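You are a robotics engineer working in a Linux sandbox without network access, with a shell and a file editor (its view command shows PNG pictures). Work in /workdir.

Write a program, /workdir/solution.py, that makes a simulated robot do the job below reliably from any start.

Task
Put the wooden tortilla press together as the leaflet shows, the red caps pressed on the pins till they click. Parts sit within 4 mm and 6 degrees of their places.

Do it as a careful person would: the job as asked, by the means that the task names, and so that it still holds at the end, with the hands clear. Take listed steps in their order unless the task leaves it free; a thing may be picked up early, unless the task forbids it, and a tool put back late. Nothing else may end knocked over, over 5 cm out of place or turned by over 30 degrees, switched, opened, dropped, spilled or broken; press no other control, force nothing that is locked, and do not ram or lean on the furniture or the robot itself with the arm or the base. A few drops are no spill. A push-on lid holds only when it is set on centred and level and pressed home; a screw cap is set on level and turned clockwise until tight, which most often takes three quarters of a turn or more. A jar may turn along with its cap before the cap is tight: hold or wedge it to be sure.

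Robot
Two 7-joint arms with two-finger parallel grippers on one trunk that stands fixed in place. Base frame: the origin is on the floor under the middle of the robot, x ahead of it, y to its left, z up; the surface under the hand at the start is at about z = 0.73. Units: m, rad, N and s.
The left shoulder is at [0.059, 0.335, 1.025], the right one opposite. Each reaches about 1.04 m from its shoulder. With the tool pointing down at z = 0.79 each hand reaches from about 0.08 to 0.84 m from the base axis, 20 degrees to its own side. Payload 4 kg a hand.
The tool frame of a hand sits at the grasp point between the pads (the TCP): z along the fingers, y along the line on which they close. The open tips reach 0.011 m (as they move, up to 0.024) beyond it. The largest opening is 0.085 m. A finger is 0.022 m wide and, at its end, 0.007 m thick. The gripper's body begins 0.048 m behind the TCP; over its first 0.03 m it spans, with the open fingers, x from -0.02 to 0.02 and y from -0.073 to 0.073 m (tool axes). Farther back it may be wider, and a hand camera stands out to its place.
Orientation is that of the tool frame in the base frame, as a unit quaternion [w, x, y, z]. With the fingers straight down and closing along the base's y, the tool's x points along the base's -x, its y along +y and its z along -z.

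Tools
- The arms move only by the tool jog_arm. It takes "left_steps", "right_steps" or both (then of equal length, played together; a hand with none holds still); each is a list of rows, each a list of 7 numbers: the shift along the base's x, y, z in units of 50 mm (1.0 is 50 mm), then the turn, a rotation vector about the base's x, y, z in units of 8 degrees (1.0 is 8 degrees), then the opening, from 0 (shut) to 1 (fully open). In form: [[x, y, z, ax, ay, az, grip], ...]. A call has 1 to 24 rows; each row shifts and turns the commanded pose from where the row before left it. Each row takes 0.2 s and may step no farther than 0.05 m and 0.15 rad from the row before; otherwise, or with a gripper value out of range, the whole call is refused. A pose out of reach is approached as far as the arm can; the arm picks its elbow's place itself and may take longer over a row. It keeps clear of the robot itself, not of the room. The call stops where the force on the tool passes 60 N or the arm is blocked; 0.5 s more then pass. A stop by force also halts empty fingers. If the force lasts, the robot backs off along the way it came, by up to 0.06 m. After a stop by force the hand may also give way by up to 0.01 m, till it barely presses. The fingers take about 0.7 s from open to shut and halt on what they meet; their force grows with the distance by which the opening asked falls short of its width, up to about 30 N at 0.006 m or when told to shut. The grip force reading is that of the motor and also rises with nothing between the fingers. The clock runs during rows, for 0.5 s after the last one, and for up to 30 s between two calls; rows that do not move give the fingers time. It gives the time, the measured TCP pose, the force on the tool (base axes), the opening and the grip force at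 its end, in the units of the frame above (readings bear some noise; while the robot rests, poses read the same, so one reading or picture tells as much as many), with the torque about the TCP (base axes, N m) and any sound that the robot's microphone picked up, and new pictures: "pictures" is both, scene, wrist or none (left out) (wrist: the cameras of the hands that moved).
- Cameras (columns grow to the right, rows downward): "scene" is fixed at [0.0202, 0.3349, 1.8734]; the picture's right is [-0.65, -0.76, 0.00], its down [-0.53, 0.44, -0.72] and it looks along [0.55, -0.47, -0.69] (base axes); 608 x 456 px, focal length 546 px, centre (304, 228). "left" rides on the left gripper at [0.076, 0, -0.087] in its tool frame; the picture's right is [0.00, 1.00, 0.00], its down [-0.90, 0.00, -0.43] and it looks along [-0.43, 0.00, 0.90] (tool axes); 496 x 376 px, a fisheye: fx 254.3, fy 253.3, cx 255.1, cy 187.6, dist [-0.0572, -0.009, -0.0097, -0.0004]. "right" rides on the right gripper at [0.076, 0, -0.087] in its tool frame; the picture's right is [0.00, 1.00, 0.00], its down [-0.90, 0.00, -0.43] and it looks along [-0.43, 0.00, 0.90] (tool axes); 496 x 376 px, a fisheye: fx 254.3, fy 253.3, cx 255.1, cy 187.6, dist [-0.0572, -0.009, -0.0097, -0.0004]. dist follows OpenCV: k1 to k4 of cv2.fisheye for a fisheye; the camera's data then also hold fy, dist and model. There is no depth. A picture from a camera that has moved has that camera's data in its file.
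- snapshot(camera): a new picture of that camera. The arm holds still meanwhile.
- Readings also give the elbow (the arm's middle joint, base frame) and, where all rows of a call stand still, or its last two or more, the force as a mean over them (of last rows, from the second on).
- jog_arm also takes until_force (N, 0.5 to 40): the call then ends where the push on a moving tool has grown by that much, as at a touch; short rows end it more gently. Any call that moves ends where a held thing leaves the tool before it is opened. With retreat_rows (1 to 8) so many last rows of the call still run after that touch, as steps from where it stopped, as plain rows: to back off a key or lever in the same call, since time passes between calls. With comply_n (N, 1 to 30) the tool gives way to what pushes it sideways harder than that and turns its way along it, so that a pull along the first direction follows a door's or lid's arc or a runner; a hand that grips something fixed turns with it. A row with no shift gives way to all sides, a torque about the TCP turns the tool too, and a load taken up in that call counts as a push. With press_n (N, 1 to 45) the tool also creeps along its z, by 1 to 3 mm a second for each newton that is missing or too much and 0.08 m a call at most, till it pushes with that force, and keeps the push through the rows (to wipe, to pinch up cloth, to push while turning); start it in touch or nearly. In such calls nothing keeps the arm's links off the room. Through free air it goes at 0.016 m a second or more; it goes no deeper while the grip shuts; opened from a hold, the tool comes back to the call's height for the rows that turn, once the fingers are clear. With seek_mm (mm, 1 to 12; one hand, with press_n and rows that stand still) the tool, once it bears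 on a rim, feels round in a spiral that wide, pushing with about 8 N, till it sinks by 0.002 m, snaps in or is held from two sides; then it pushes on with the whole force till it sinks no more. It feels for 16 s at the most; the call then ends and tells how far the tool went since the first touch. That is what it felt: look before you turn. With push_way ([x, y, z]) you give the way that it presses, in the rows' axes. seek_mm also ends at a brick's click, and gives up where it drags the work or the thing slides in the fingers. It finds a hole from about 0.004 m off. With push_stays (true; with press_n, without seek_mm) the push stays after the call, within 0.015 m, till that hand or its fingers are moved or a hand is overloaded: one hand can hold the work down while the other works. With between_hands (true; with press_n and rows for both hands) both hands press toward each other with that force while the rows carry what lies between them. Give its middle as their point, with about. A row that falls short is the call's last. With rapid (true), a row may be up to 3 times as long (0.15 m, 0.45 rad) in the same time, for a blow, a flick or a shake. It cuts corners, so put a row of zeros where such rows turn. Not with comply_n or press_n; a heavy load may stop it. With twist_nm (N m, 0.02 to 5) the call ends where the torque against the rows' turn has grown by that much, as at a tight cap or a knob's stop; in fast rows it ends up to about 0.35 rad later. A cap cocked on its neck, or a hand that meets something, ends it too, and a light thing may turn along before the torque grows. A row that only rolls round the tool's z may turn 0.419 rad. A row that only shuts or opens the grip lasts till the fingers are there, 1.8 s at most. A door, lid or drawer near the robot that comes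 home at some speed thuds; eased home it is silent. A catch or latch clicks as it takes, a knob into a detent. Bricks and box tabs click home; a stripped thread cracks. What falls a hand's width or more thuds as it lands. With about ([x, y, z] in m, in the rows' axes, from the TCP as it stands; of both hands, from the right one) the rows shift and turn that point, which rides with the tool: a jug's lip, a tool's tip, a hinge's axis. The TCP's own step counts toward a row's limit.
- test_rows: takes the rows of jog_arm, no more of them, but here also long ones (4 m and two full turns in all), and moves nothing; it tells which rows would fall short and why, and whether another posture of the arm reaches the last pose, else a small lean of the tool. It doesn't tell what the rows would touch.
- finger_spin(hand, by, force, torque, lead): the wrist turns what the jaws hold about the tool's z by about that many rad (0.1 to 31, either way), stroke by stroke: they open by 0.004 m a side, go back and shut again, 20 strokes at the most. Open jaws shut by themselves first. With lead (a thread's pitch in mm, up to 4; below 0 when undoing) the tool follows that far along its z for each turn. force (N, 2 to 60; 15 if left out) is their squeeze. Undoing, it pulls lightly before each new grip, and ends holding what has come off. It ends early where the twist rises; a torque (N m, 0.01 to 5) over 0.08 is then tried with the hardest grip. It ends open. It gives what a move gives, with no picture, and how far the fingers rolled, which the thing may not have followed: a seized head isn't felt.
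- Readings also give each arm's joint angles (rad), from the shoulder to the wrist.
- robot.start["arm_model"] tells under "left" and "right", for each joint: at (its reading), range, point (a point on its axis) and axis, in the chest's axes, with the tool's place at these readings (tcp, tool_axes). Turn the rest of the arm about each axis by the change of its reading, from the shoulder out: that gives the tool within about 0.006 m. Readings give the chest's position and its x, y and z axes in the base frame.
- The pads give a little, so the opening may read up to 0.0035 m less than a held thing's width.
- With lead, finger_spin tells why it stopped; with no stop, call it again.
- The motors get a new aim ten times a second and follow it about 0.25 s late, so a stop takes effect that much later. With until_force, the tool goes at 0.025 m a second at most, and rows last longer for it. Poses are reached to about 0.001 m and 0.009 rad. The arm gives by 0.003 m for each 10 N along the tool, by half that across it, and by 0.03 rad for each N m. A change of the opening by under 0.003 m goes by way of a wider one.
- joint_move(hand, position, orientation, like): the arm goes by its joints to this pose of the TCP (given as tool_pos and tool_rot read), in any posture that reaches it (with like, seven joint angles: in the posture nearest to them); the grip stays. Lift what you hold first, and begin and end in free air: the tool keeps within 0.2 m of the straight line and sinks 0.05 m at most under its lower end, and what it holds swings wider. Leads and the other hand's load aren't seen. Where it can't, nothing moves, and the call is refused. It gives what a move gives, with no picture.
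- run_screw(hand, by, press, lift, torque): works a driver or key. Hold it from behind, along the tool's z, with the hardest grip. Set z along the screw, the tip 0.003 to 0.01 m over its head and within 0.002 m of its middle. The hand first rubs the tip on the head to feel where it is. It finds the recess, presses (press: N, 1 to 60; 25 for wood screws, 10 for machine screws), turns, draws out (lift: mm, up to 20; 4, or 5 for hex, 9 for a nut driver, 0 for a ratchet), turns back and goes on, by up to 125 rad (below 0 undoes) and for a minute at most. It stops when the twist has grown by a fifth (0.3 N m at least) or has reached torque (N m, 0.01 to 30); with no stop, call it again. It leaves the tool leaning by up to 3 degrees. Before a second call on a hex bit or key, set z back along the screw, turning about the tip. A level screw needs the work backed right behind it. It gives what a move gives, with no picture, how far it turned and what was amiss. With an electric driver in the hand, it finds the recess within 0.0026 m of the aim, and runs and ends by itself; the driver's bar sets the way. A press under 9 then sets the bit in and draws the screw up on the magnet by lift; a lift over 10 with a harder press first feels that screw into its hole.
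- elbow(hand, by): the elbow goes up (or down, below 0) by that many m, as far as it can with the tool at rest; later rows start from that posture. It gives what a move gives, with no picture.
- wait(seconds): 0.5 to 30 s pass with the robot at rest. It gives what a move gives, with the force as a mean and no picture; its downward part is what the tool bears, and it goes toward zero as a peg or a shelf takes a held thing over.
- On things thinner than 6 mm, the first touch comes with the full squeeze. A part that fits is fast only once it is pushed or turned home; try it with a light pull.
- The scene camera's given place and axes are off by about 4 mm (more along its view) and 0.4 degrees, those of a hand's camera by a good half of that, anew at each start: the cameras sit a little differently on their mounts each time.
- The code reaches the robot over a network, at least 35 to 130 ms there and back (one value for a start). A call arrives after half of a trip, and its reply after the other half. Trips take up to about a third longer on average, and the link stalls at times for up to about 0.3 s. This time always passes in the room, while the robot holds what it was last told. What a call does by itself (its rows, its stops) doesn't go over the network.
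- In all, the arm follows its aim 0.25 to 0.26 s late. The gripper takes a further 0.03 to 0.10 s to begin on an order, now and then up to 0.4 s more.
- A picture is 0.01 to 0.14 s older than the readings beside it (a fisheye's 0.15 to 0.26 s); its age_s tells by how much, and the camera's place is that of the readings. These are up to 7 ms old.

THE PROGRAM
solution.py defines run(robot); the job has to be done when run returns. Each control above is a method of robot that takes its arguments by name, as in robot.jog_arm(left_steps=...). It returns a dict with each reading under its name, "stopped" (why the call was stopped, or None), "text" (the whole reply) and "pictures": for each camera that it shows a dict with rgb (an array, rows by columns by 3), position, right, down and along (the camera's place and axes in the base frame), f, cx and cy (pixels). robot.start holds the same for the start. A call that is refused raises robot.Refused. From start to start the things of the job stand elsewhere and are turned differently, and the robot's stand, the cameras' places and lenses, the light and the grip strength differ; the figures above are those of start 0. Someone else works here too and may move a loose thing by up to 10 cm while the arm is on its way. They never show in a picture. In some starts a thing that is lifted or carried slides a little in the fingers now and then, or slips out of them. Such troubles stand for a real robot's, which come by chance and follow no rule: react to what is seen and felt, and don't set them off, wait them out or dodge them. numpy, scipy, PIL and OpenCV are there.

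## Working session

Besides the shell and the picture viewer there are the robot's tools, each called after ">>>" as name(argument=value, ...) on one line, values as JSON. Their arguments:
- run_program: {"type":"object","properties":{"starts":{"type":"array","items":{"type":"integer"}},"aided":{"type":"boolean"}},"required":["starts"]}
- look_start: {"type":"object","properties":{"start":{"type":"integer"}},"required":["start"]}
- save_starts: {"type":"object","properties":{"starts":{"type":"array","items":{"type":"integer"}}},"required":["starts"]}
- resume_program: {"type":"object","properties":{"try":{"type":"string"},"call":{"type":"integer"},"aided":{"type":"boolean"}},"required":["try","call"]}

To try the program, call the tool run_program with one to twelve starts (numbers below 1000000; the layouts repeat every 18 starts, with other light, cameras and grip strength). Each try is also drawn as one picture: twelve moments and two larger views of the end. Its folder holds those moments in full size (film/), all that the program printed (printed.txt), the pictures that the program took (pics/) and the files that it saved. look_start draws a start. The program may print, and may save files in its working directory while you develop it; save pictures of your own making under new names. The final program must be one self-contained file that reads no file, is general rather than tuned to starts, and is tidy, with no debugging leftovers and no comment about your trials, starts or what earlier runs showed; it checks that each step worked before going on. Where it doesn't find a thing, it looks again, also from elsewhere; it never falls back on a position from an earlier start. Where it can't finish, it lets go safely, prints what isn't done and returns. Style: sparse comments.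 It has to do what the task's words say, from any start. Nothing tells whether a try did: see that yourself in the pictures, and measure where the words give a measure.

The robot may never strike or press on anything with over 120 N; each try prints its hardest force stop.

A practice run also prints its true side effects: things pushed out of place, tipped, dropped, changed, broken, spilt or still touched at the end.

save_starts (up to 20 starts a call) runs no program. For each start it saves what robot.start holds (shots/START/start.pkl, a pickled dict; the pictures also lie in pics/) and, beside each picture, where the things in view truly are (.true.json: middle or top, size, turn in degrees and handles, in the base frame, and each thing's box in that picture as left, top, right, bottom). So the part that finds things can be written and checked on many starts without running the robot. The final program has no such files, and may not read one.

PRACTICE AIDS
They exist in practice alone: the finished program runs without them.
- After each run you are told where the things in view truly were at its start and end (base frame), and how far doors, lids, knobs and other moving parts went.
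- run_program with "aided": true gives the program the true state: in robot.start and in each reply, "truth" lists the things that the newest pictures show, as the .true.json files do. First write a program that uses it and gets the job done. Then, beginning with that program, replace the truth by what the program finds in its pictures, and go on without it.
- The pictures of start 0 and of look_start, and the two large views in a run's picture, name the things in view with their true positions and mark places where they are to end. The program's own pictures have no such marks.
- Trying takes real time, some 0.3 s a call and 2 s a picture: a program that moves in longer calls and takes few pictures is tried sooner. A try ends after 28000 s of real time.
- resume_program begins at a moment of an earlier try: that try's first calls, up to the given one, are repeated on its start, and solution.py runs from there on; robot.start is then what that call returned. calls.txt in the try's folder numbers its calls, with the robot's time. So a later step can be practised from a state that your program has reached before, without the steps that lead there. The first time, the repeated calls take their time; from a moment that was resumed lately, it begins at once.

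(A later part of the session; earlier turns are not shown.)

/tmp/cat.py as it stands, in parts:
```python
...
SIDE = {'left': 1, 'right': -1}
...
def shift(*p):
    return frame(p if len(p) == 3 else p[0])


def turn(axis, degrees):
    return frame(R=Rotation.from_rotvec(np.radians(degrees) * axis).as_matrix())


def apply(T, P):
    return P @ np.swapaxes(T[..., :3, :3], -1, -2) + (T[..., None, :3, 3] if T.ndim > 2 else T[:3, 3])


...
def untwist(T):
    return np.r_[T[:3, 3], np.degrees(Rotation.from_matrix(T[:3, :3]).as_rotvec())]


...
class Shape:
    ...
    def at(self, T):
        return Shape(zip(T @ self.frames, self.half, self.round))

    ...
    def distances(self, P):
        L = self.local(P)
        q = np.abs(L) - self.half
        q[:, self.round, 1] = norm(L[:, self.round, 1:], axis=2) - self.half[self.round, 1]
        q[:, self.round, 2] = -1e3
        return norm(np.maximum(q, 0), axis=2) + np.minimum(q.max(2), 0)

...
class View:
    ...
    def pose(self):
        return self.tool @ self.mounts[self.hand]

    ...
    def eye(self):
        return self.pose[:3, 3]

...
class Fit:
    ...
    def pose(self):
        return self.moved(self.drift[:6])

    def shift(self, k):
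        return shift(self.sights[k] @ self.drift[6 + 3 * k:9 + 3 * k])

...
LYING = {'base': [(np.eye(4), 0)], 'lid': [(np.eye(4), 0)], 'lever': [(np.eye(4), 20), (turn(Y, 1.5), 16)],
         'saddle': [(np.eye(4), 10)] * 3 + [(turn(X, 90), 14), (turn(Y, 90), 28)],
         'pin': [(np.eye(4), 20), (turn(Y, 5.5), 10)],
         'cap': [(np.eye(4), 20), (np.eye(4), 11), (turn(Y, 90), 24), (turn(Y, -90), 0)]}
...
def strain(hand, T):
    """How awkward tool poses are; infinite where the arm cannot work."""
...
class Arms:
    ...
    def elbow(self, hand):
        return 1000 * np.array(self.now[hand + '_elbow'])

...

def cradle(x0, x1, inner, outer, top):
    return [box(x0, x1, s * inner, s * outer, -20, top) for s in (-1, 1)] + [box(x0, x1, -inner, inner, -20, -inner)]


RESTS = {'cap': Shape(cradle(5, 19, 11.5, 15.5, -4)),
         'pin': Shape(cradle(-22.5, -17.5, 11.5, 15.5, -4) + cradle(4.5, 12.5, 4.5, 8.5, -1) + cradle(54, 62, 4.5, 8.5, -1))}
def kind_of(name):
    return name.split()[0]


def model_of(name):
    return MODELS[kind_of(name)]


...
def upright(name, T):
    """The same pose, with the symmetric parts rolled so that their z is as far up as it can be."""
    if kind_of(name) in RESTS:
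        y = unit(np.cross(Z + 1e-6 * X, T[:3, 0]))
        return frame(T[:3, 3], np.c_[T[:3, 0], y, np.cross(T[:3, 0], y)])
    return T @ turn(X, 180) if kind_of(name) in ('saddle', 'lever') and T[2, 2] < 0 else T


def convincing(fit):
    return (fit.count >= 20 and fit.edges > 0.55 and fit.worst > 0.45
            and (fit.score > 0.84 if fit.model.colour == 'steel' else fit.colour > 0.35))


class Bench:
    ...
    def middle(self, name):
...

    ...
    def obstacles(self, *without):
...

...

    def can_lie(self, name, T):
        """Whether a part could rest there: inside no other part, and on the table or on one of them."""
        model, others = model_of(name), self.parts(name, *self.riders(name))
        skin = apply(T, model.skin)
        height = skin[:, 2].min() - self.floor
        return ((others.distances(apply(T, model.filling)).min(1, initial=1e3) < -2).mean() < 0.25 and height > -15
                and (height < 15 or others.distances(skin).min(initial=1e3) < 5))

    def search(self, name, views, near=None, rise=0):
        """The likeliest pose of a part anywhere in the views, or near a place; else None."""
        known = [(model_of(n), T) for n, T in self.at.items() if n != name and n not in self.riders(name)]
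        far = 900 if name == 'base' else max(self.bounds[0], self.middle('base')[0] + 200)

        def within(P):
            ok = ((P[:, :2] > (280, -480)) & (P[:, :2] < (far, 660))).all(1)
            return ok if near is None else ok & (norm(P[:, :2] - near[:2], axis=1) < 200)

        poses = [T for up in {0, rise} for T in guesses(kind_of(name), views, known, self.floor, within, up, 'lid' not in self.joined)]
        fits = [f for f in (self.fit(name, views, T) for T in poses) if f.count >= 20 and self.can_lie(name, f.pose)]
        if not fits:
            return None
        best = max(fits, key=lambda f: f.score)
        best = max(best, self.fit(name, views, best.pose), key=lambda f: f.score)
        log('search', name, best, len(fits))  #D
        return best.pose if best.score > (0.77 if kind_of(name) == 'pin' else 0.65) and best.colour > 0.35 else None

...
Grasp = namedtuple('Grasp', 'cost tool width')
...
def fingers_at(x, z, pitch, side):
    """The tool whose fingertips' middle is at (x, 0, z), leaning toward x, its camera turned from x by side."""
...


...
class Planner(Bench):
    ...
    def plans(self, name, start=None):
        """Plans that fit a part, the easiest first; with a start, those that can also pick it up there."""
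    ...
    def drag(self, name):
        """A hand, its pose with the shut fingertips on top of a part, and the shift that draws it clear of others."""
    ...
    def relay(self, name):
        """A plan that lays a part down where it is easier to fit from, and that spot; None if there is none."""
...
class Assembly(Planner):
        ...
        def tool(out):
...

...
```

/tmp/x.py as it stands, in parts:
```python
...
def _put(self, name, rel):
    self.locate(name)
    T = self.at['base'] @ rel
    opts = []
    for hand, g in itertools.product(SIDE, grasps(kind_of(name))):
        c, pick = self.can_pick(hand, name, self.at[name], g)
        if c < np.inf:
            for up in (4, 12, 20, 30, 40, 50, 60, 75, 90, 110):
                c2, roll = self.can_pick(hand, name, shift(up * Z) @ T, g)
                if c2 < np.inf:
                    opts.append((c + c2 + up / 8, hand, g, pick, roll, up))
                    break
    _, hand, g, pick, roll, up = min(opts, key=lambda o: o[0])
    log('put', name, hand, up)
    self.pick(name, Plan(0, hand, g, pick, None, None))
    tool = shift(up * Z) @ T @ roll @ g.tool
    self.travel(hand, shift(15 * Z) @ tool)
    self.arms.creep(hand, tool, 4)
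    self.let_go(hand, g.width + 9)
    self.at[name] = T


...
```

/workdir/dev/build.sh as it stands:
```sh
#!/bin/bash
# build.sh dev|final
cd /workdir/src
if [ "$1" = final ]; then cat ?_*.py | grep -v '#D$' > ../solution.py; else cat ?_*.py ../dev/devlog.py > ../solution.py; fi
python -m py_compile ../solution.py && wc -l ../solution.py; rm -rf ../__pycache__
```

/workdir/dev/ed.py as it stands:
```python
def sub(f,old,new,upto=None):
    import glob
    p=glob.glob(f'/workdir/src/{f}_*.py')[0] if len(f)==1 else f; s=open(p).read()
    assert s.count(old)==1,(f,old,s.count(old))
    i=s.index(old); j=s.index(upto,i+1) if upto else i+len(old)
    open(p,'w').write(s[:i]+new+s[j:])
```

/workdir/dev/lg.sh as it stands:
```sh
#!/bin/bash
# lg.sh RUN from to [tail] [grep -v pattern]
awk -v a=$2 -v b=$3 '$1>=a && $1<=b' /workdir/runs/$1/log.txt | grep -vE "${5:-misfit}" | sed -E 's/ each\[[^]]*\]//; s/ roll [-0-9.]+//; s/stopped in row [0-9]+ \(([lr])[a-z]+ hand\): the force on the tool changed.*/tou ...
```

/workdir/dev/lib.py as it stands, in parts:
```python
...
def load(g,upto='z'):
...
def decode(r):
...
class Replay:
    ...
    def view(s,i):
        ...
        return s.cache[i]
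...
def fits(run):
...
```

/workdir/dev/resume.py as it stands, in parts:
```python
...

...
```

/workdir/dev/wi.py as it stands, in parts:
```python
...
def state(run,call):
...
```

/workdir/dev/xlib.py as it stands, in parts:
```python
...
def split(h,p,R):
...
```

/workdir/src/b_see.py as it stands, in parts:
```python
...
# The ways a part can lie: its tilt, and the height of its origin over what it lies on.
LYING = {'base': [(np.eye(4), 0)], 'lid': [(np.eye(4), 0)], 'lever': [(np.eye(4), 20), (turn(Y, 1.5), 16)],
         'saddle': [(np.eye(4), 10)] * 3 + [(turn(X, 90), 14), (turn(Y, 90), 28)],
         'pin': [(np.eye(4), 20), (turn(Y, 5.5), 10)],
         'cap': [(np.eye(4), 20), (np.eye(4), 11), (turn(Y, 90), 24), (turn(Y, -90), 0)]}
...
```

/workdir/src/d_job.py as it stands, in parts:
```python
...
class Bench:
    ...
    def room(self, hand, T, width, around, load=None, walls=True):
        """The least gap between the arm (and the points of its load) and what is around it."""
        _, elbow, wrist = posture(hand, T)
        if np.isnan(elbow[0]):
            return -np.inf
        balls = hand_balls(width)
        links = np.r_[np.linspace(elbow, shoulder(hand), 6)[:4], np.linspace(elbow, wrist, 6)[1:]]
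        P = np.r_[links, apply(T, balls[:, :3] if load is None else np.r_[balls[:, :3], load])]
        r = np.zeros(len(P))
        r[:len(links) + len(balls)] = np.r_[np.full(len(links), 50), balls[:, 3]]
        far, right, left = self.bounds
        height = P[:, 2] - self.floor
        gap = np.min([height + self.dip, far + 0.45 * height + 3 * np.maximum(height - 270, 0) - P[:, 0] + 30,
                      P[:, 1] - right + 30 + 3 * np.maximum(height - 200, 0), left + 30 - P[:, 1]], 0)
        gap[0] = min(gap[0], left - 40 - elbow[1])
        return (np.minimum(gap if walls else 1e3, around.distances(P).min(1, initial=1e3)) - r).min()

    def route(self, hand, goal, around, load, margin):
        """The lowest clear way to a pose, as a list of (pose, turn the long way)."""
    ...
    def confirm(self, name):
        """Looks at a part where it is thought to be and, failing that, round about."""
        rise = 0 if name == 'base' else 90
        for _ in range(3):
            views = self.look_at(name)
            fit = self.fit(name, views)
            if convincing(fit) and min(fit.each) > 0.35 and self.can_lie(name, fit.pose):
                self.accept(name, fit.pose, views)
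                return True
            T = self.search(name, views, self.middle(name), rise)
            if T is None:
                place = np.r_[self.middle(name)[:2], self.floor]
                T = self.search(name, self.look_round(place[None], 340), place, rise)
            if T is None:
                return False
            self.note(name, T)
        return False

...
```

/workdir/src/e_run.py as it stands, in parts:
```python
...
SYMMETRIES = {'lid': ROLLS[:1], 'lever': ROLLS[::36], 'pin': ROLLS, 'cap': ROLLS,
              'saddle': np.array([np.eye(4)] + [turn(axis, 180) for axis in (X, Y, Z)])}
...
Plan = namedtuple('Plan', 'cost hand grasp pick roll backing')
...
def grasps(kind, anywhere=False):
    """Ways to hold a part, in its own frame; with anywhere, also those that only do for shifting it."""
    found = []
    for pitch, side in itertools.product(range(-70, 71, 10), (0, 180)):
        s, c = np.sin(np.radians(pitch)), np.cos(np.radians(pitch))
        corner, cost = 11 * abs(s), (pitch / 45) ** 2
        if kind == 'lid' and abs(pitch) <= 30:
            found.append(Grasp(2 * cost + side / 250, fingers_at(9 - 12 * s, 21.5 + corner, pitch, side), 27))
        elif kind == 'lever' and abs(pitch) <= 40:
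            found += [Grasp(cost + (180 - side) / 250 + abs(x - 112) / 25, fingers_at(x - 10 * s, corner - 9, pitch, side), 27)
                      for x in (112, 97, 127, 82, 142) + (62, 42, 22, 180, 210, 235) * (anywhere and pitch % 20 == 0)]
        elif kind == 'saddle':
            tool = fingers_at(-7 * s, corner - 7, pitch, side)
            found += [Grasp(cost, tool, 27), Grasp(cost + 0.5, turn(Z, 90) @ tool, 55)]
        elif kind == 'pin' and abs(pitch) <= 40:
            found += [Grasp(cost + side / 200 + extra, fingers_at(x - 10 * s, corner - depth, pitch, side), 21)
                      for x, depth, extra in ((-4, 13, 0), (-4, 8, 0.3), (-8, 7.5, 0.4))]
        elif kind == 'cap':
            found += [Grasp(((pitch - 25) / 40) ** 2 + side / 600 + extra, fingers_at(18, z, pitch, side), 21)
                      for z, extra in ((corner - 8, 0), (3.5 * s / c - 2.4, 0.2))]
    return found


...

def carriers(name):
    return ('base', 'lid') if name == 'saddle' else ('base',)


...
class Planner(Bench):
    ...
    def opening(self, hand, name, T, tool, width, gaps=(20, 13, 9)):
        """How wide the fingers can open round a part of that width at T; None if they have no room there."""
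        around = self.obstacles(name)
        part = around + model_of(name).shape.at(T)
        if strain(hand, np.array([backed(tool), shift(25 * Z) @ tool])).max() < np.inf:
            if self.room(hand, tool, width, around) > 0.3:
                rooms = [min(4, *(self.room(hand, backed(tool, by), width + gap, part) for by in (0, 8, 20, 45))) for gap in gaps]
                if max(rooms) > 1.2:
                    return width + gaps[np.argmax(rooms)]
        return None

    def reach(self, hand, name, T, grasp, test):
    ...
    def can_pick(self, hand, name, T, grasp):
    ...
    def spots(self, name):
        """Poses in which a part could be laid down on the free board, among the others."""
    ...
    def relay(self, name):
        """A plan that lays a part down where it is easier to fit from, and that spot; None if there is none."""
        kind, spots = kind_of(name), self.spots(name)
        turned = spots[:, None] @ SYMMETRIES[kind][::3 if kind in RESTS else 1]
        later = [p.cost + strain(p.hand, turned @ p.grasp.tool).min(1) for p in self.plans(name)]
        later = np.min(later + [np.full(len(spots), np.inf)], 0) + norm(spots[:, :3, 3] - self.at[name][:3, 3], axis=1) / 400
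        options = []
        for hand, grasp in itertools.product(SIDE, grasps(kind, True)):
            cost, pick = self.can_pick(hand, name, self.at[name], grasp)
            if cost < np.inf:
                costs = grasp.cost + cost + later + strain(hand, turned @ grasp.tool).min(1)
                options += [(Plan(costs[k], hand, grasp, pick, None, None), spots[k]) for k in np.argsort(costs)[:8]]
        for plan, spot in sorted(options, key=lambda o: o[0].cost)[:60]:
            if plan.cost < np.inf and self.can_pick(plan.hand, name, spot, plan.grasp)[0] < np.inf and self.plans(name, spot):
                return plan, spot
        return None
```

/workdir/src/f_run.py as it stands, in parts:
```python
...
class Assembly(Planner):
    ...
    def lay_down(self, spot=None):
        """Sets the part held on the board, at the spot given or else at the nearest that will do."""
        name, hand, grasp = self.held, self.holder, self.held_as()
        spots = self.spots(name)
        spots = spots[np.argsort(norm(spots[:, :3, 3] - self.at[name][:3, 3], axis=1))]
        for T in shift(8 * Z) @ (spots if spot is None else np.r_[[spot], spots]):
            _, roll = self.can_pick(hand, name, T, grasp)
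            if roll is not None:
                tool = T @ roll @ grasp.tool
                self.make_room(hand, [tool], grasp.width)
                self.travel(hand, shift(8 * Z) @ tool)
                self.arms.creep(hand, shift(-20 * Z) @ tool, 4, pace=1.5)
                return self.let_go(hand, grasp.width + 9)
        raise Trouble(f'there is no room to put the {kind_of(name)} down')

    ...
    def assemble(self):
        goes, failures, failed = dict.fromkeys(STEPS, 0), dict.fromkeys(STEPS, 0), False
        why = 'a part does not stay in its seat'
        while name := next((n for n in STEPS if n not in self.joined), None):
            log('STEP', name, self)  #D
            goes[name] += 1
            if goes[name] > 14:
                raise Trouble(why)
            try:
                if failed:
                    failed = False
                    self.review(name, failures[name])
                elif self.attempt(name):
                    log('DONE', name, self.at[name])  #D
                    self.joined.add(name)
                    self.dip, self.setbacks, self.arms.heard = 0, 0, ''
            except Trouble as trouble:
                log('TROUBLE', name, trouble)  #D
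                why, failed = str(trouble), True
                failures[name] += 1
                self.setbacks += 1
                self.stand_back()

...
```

```bash
cd /workdir; cat > /tmp/e.py <<'E'
exec(open('/workdir/dev/ed.py').read())
sub('d', """        gap[0] = min(gap[0], left - 40 - elbow[1])
""", """        gap[0] = min(gap[0], left - 40 - elbow[1])
        if load is not None:  # what may slip is carried over the table
            gap[-1] = min(gap[-1], P[-len(load):, 0].min() - self.area[0] + 350)
""")
sub('f', "goes[name] > 14", "goes[name] > 20")
E
python /tmp/e.py
cat > dev/w2.py <<'E'
# can a fallen part be dealt with, wherever and however it lies?
exec(open('/workdir/dev/wi.py').read())
rg=np.random.default_rng(int(sys.argv[1]))
for run in sys.argv[2:]:
  for name in ('saddle','cap 2','pin 2','lever'):
    st=pickle.load(open(f"/workdir/runs/{run}/state_{name.replace(' ','')}.pkl",'rb'))
    A=state(run,100); A.held=None; A.__dict__.update(st[0]); out=[]; k=kind_of(name)
    modes={'saddle':LYING[k][2:],'cap':LYING[k][1:],'pin':LYING[k][1:]*2,'lever':LYING[k][1:]*2}[k]
    for tilt,h in modes:
        while True:
            p=A.middle('base')+rg.uniform((-260,-260,0),(130,260,0)); T=shift(p[0],p[1],A.floor+h)@turn(Z,rg.uniform(0,360))@tilt
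            if 0<A.obstacles(name).distances(apply(T,model_of(name).skin)).min()<60 and apply(T,model_of(name).skin)[:,0].max()<A.middle('base')[0]+170: break
        A.at[name]=upright(name,T); t=time.time(); P=A.plans(name,A.at[name]); r='plan%.1f'%P[0].cost if P else ''
        if not P or P[0].cost>4:
            if A.relay(name): r+='relay'
            elif not P:
                try: A.drag(name); r='drag'
                except Trouble: r='NONE'+str(np.round(untwist(inv(A.at['base'])@T)).tolist())
        out.append(f'{r}({time.time()-t:.0f}s)')
    print(run[-3:],name,*out,flush=True)
E
(OMP_NUM_THREADS=1 timeout 550 python dev/w2.py 1 019_start{200,202,205,206,208} > /tmp/a1 2>&1 & OMP_NUM_THREADS=1 timeout 550 python dev/w2.py 2 019_start{201,203,207,210,211} > /tmp/a2 2>&1; wait); cat /tmp/a1 /tmp/a2 | cut -c1-160 | tail -42
```

```text
200 saddle plan0.1(0s) plan3.3(0s) relay(4s)
200 cap 2 plan1.5(5s) drag(13s) plan2.2(1s)
200 pin 2 drag(16s) plan0.4(0s)
200 lever plan0.6(0s) plan0.3(0s)
202 saddle plan0.7(1s) plan3.3(0s) relay(5s)
202 cap 2 plan0.3(0s) drag(16s) plan2.2(0s)
202 pin 2 plan0.3(0s) drag(14s)
202 lever plan0.5(0s) plan0.2(0s)
205 saddle plan1.5(0s) drag(3s) relay(6s)
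205 cap 2 plan0.3(1s) drag(17s) plan2.2(0s)
205 pin 2 drag(11s) plan0.6(1s)
205 lever plan0.4(0s) plan0.6(0s)
206 saddle plan0.2(0s) plan3.7(0s) drag(3s)
206 cap 2 plan0.6(4s) drag(17s) plan2.2(0s)
206 pin 2 plan0.7(1s) plan0.4(1s)
206 lever plan0.7(0s) plan0.3(0s)
208 saddle plan0.6(0s) plan3.3(0s) drag(3s)
208 cap 2 plan0.3(0s) drag(10s) plan2.2(0s)
208 pin 2 plan0.5(0s) plan0.8(1s)
208 lever plan0.9(0s) plan1.6(0s)
201 saddle plan0.9(1s) plan5.3relay(3s) drag(3s)
201 cap 2 plan1.5(4s) drag(12s) plan2.2(0s)
201 pin 2 plan0.3(0s) plan0.9(2s)
201 lever plan0.5(0s) plan0.7(0s)
203 saddle plan0.5(0s) plan4.8relay(5s) plan3.6(0s)
203 cap 2 drag(19s) drag(18s) plan2.2(0s)
203 pin 2 plan0.4(1s) plan0.3(0s)
203 lever plan0.4(0s) plan0.5(0s)
207 saddle plan0.1(0s) drag(3s) plan3.1(1s)
207 cap 2 plan0.6(1s) drag(20s) plan2.2(0s)
207 pin 2 plan0.3(1s) plan0.3(1s)
207 lever plan0.4(0s) plan0.4(0s)
210 saddle plan0.0(0s) plan3.3(0s) plan2.9(0s)
210 cap 2 plan0.5(2s) drag(19s) plan2.2(0s)
210 pin 2 plan0.3(0s) plan1.8(3s)
210 lever plan0.4(0s) plan0.1(0s)
211 saddle plan0.1(0s) plan3.8(1s) drag(4s)
211 cap 2 plan0.3(1s) drag(18s) plan2.5(2s)
211 pin 2 plan0.3(0s) plan0.4(1s)
211 lever plan1.2(0s) plan0.3(0s)
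```

```bash
cd /workdir; cat > /tmp/e.py <<'E'
exec(open('/workdir/dev/ed.py').read())
sub('e', """                      for z, extra in ((corner - 8, 0), (3.5 * s / c - 2.4, 0.2))]
""", """                      for z, extra in ((corner - 8, 0), (3.5 * s / c - 2.4, 0.2))]
            found += [Grasp(0.5, fingers_at(12, corner - 9, pitch, side), 21)] * (anywhere and -60 < pitch < -20)
""")
E
python /tmp/e.py; sed -e "s/for name in ('saddle','cap 2','pin 2','lever')/for name in ('cap 2',)/; s/'cap':LYING\[k\]\[1:\]/'cap':LYING[k][2:3]*3/; s/if 0<A.obst/if 30<A.obst/; s/min()<60/min()<160/" dev/w2.py > /tmp/w3.py; (OMP_NUM_THREADS=1 timeout 550 python /tmp/w3.py 1 019_start{200,202,205} > /tmp/a1 2>&1 & OMP_NUM_THREADS=1 timeout 550 python /tmp/w3.py 2 019_start{201,207,211} > /tmp/a2 2>&1; wait); cat /tmp/a1 /tmp/a2 | cut -c1-160 | tail
```

```text
200 cap 2 relay(15s) relay(16s) relay(15s)
202 cap 2 relay(27s) relay(15s) relay(13s)
205 cap 2 relay(16s) relay(15s) relay(15s)
201 cap 2 relay(15s) relay(20s) relay(16s)
207 cap 2 relay(19s) relay(19s) relay(16s)
211 cap 2 relay(16s) relay(15s) relay(16s)
```

```bash
cd /workdir; sed -i 's/grasps(kind_of(name)))/grasps(kind_of(name), True))/' dev/x_corner.py; cat dev/x_corner.py - > /tmp/x.py <<'E'
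_PUT = [('cap 2', shift(-60, 170, 24) @ turn(Y, 90)), ('lever', shift(-45, -110, 75) @ turn(Z, 80))]
E
python dev/resume.py 019_start210 lever /tmp/x.py
```

```text
1811 ../solution.py
time 469.4
198 469.4 s jog_arm
```

>>> resume_program(try="019_start210", call=200, aided=true)

```text
start 210: the program crashed; ended at 493 s after 10 calls; force stops 0; side effects: none; picture: runs/023_start210/film.png
truly, at the start (base frame, m): wooden press base middle [0.607, 0.064, 0.797], turned -90.0 degrees; wooden press lid middle [0.521, 0.359, 0.765], turned 60.0 degrees; iron saddle middle [0.701, 0.181, 0.752], turned -98.0 degrees; dark press lever middle [0.61, -0.081, 0.762], turned -90.0 degrees; hinge pin middle [0.693, -0.197, 0.762], turned -5.0 degrees; hinge pin middle [0.633, -0.198, 0.762], turned -5.0 degrees; red pin cap middle [0.563, -0.196, 0.762], turned 0.0 degrees; red pin cap middle [0.503, -0.196, 0.762], turned 0.0 degrees; white prep board middle [0.607, 0.064, 0.746], turned -90.0 degrees; dial middle [0.54, -0.61, 0.948], turned to 0.0 degrees (shut 0.0, open 355.0)
truly, at the end (base frame, m): wooden press base middle [0.607, 0.064, 0.797], turned -90.0 degrees; wooden press lid middle [0.634, 0.064, 0.793], turned -90.0 degrees; dark press lever middle [0.61, -0.081, 0.762], turned -90.0 degrees; hinge pin middle [0.633, -0.198, 0.762], turned 0.0 degrees; red pin cap middle [0.503, -0.196, 0.762], turned 0.0 degrees; white prep board middle [0.607, 0.064, 0.746], turned -90.0 degrees; dial middle [0.54, -0.61, 0.948], turned to 0.0 degrees (shut 0.0, open 355.0); kitchen timer middle [0.54, -0.61, 0.917], turned -100.0 degrees
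truly, parts that move: dial turns from 0 (shut) to 355 (open) degrees: 0 at the start, 0 to 0 on the way, 0 at the end
Traceback (most recent call last):
  File "solution.py", line 1803, in run
    _run(_Rec(robot))
    ~~~~^^^^^^^^^^^^^
  File "solution.py", line 1718, in run
    job.assemble()
    ~~~~~~~~~~~~^^
  File "solution.py", line 1858, in _test
    _put(self, name, rel)
    ~~~~^^^^^^^^^^^^^^^^^
  File "solution.py", line 1845, in _put
    _, hand, g, pick, roll, up = min(opts, key=lambda o: o[0])
                                 ~~~^^^^^^^^^^^^^^^^^^^^^^^^^^
ValueError: min() iterable argument is empty
```

```bash
cd /workdir; sed -i 's/^    _, hand, g, pick, roll, up = min/    if not opts:\n        raise Trouble("no way to put")\n    _, hand, g, pick, roll, up = min/' dev/x_corner.py; cat dev/x_corner.py - > /tmp/x.py <<'E'
_PUT = [('cap 2', shift(-60, 190, 11) @ turn(Z, 180)), ('cap 2', shift(-60, 190, 24) @ turn(Y, 90)), ('lever', shift(-45, -110, 75) @ turn(Z, 80))]
E
python dev/resume.py 019_start210 lever /tmp/x.py
```

```text
1811 ../solution.py
time 469.4
198 469.4 s jog_arm
```

>>> resume_program(try="019_start210", call=200, aided=true)

```text
start 210: the program ran to its end; ended at 2996 s after 921 calls; force stops 0; side effects: none; picture: runs/024_start210/film.png
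truly, at the start (base frame, m): wooden press base middle [0.607, 0.064, 0.797], turned -90.0 degrees; wooden press lid middle [0.521, 0.359, 0.765], turned 60.0 degrees; iron saddle middle [0.701, 0.181, 0.752], turned -98.0 degrees; dark press lever middle [0.61, -0.081, 0.762], turned -90.0 degrees; hinge pin middle [0.693, -0.197, 0.762], turned -5.0 degrees; hinge pin middle [0.633, -0.198, 0.762], turned -5.0 degrees; red pin cap middle [0.563, -0.196, 0.762], turned 0.0 degrees; red pin cap middle [0.503, -0.196, 0.762], turned 0.0 degrees; white prep board middle [0.607, 0.064, 0.746], turned -90.0 degrees; dial middle [0.54, -0.61, 0.948], turned to 0.0 degrees (shut 0.0, open 355.0)
truly, at the end (base frame, m): wooden press base middle [0.607, 0.064, 0.797], turned -90.0 degrees; wooden press lid middle [0.634, 0.064, 0.793], turned -90.0 degrees; iron saddle middle [0.623, 0.063, 0.814], turned -90.0 degrees; dark press lever middle [0.525, 0.193, 0.756], turned -158.0 degrees; hinge pin middle [0.722, 0.069, 0.787], turned 0.0 degrees; hinge pin middle [0.633, -0.198, 0.762], turned 0.0 degrees; red pin cap middle [0.722, 0.021, 0.787], turned 0.0 degrees; dial middle [0.54, -0.61, 0.948], turned to 0.0 degrees (shut 0.0, open 355.0); kitchen timer middle [0.54, -0.61, 0.917], turned -100.0 degrees
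truly, parts that move: dial turns from 0 (shut) to 355 (open) degrees: 0 at the start, 0 to 0 on the way, 0 at the end
Not fitted: lever, pin 2, cap 2; the lever is not where it was.
```

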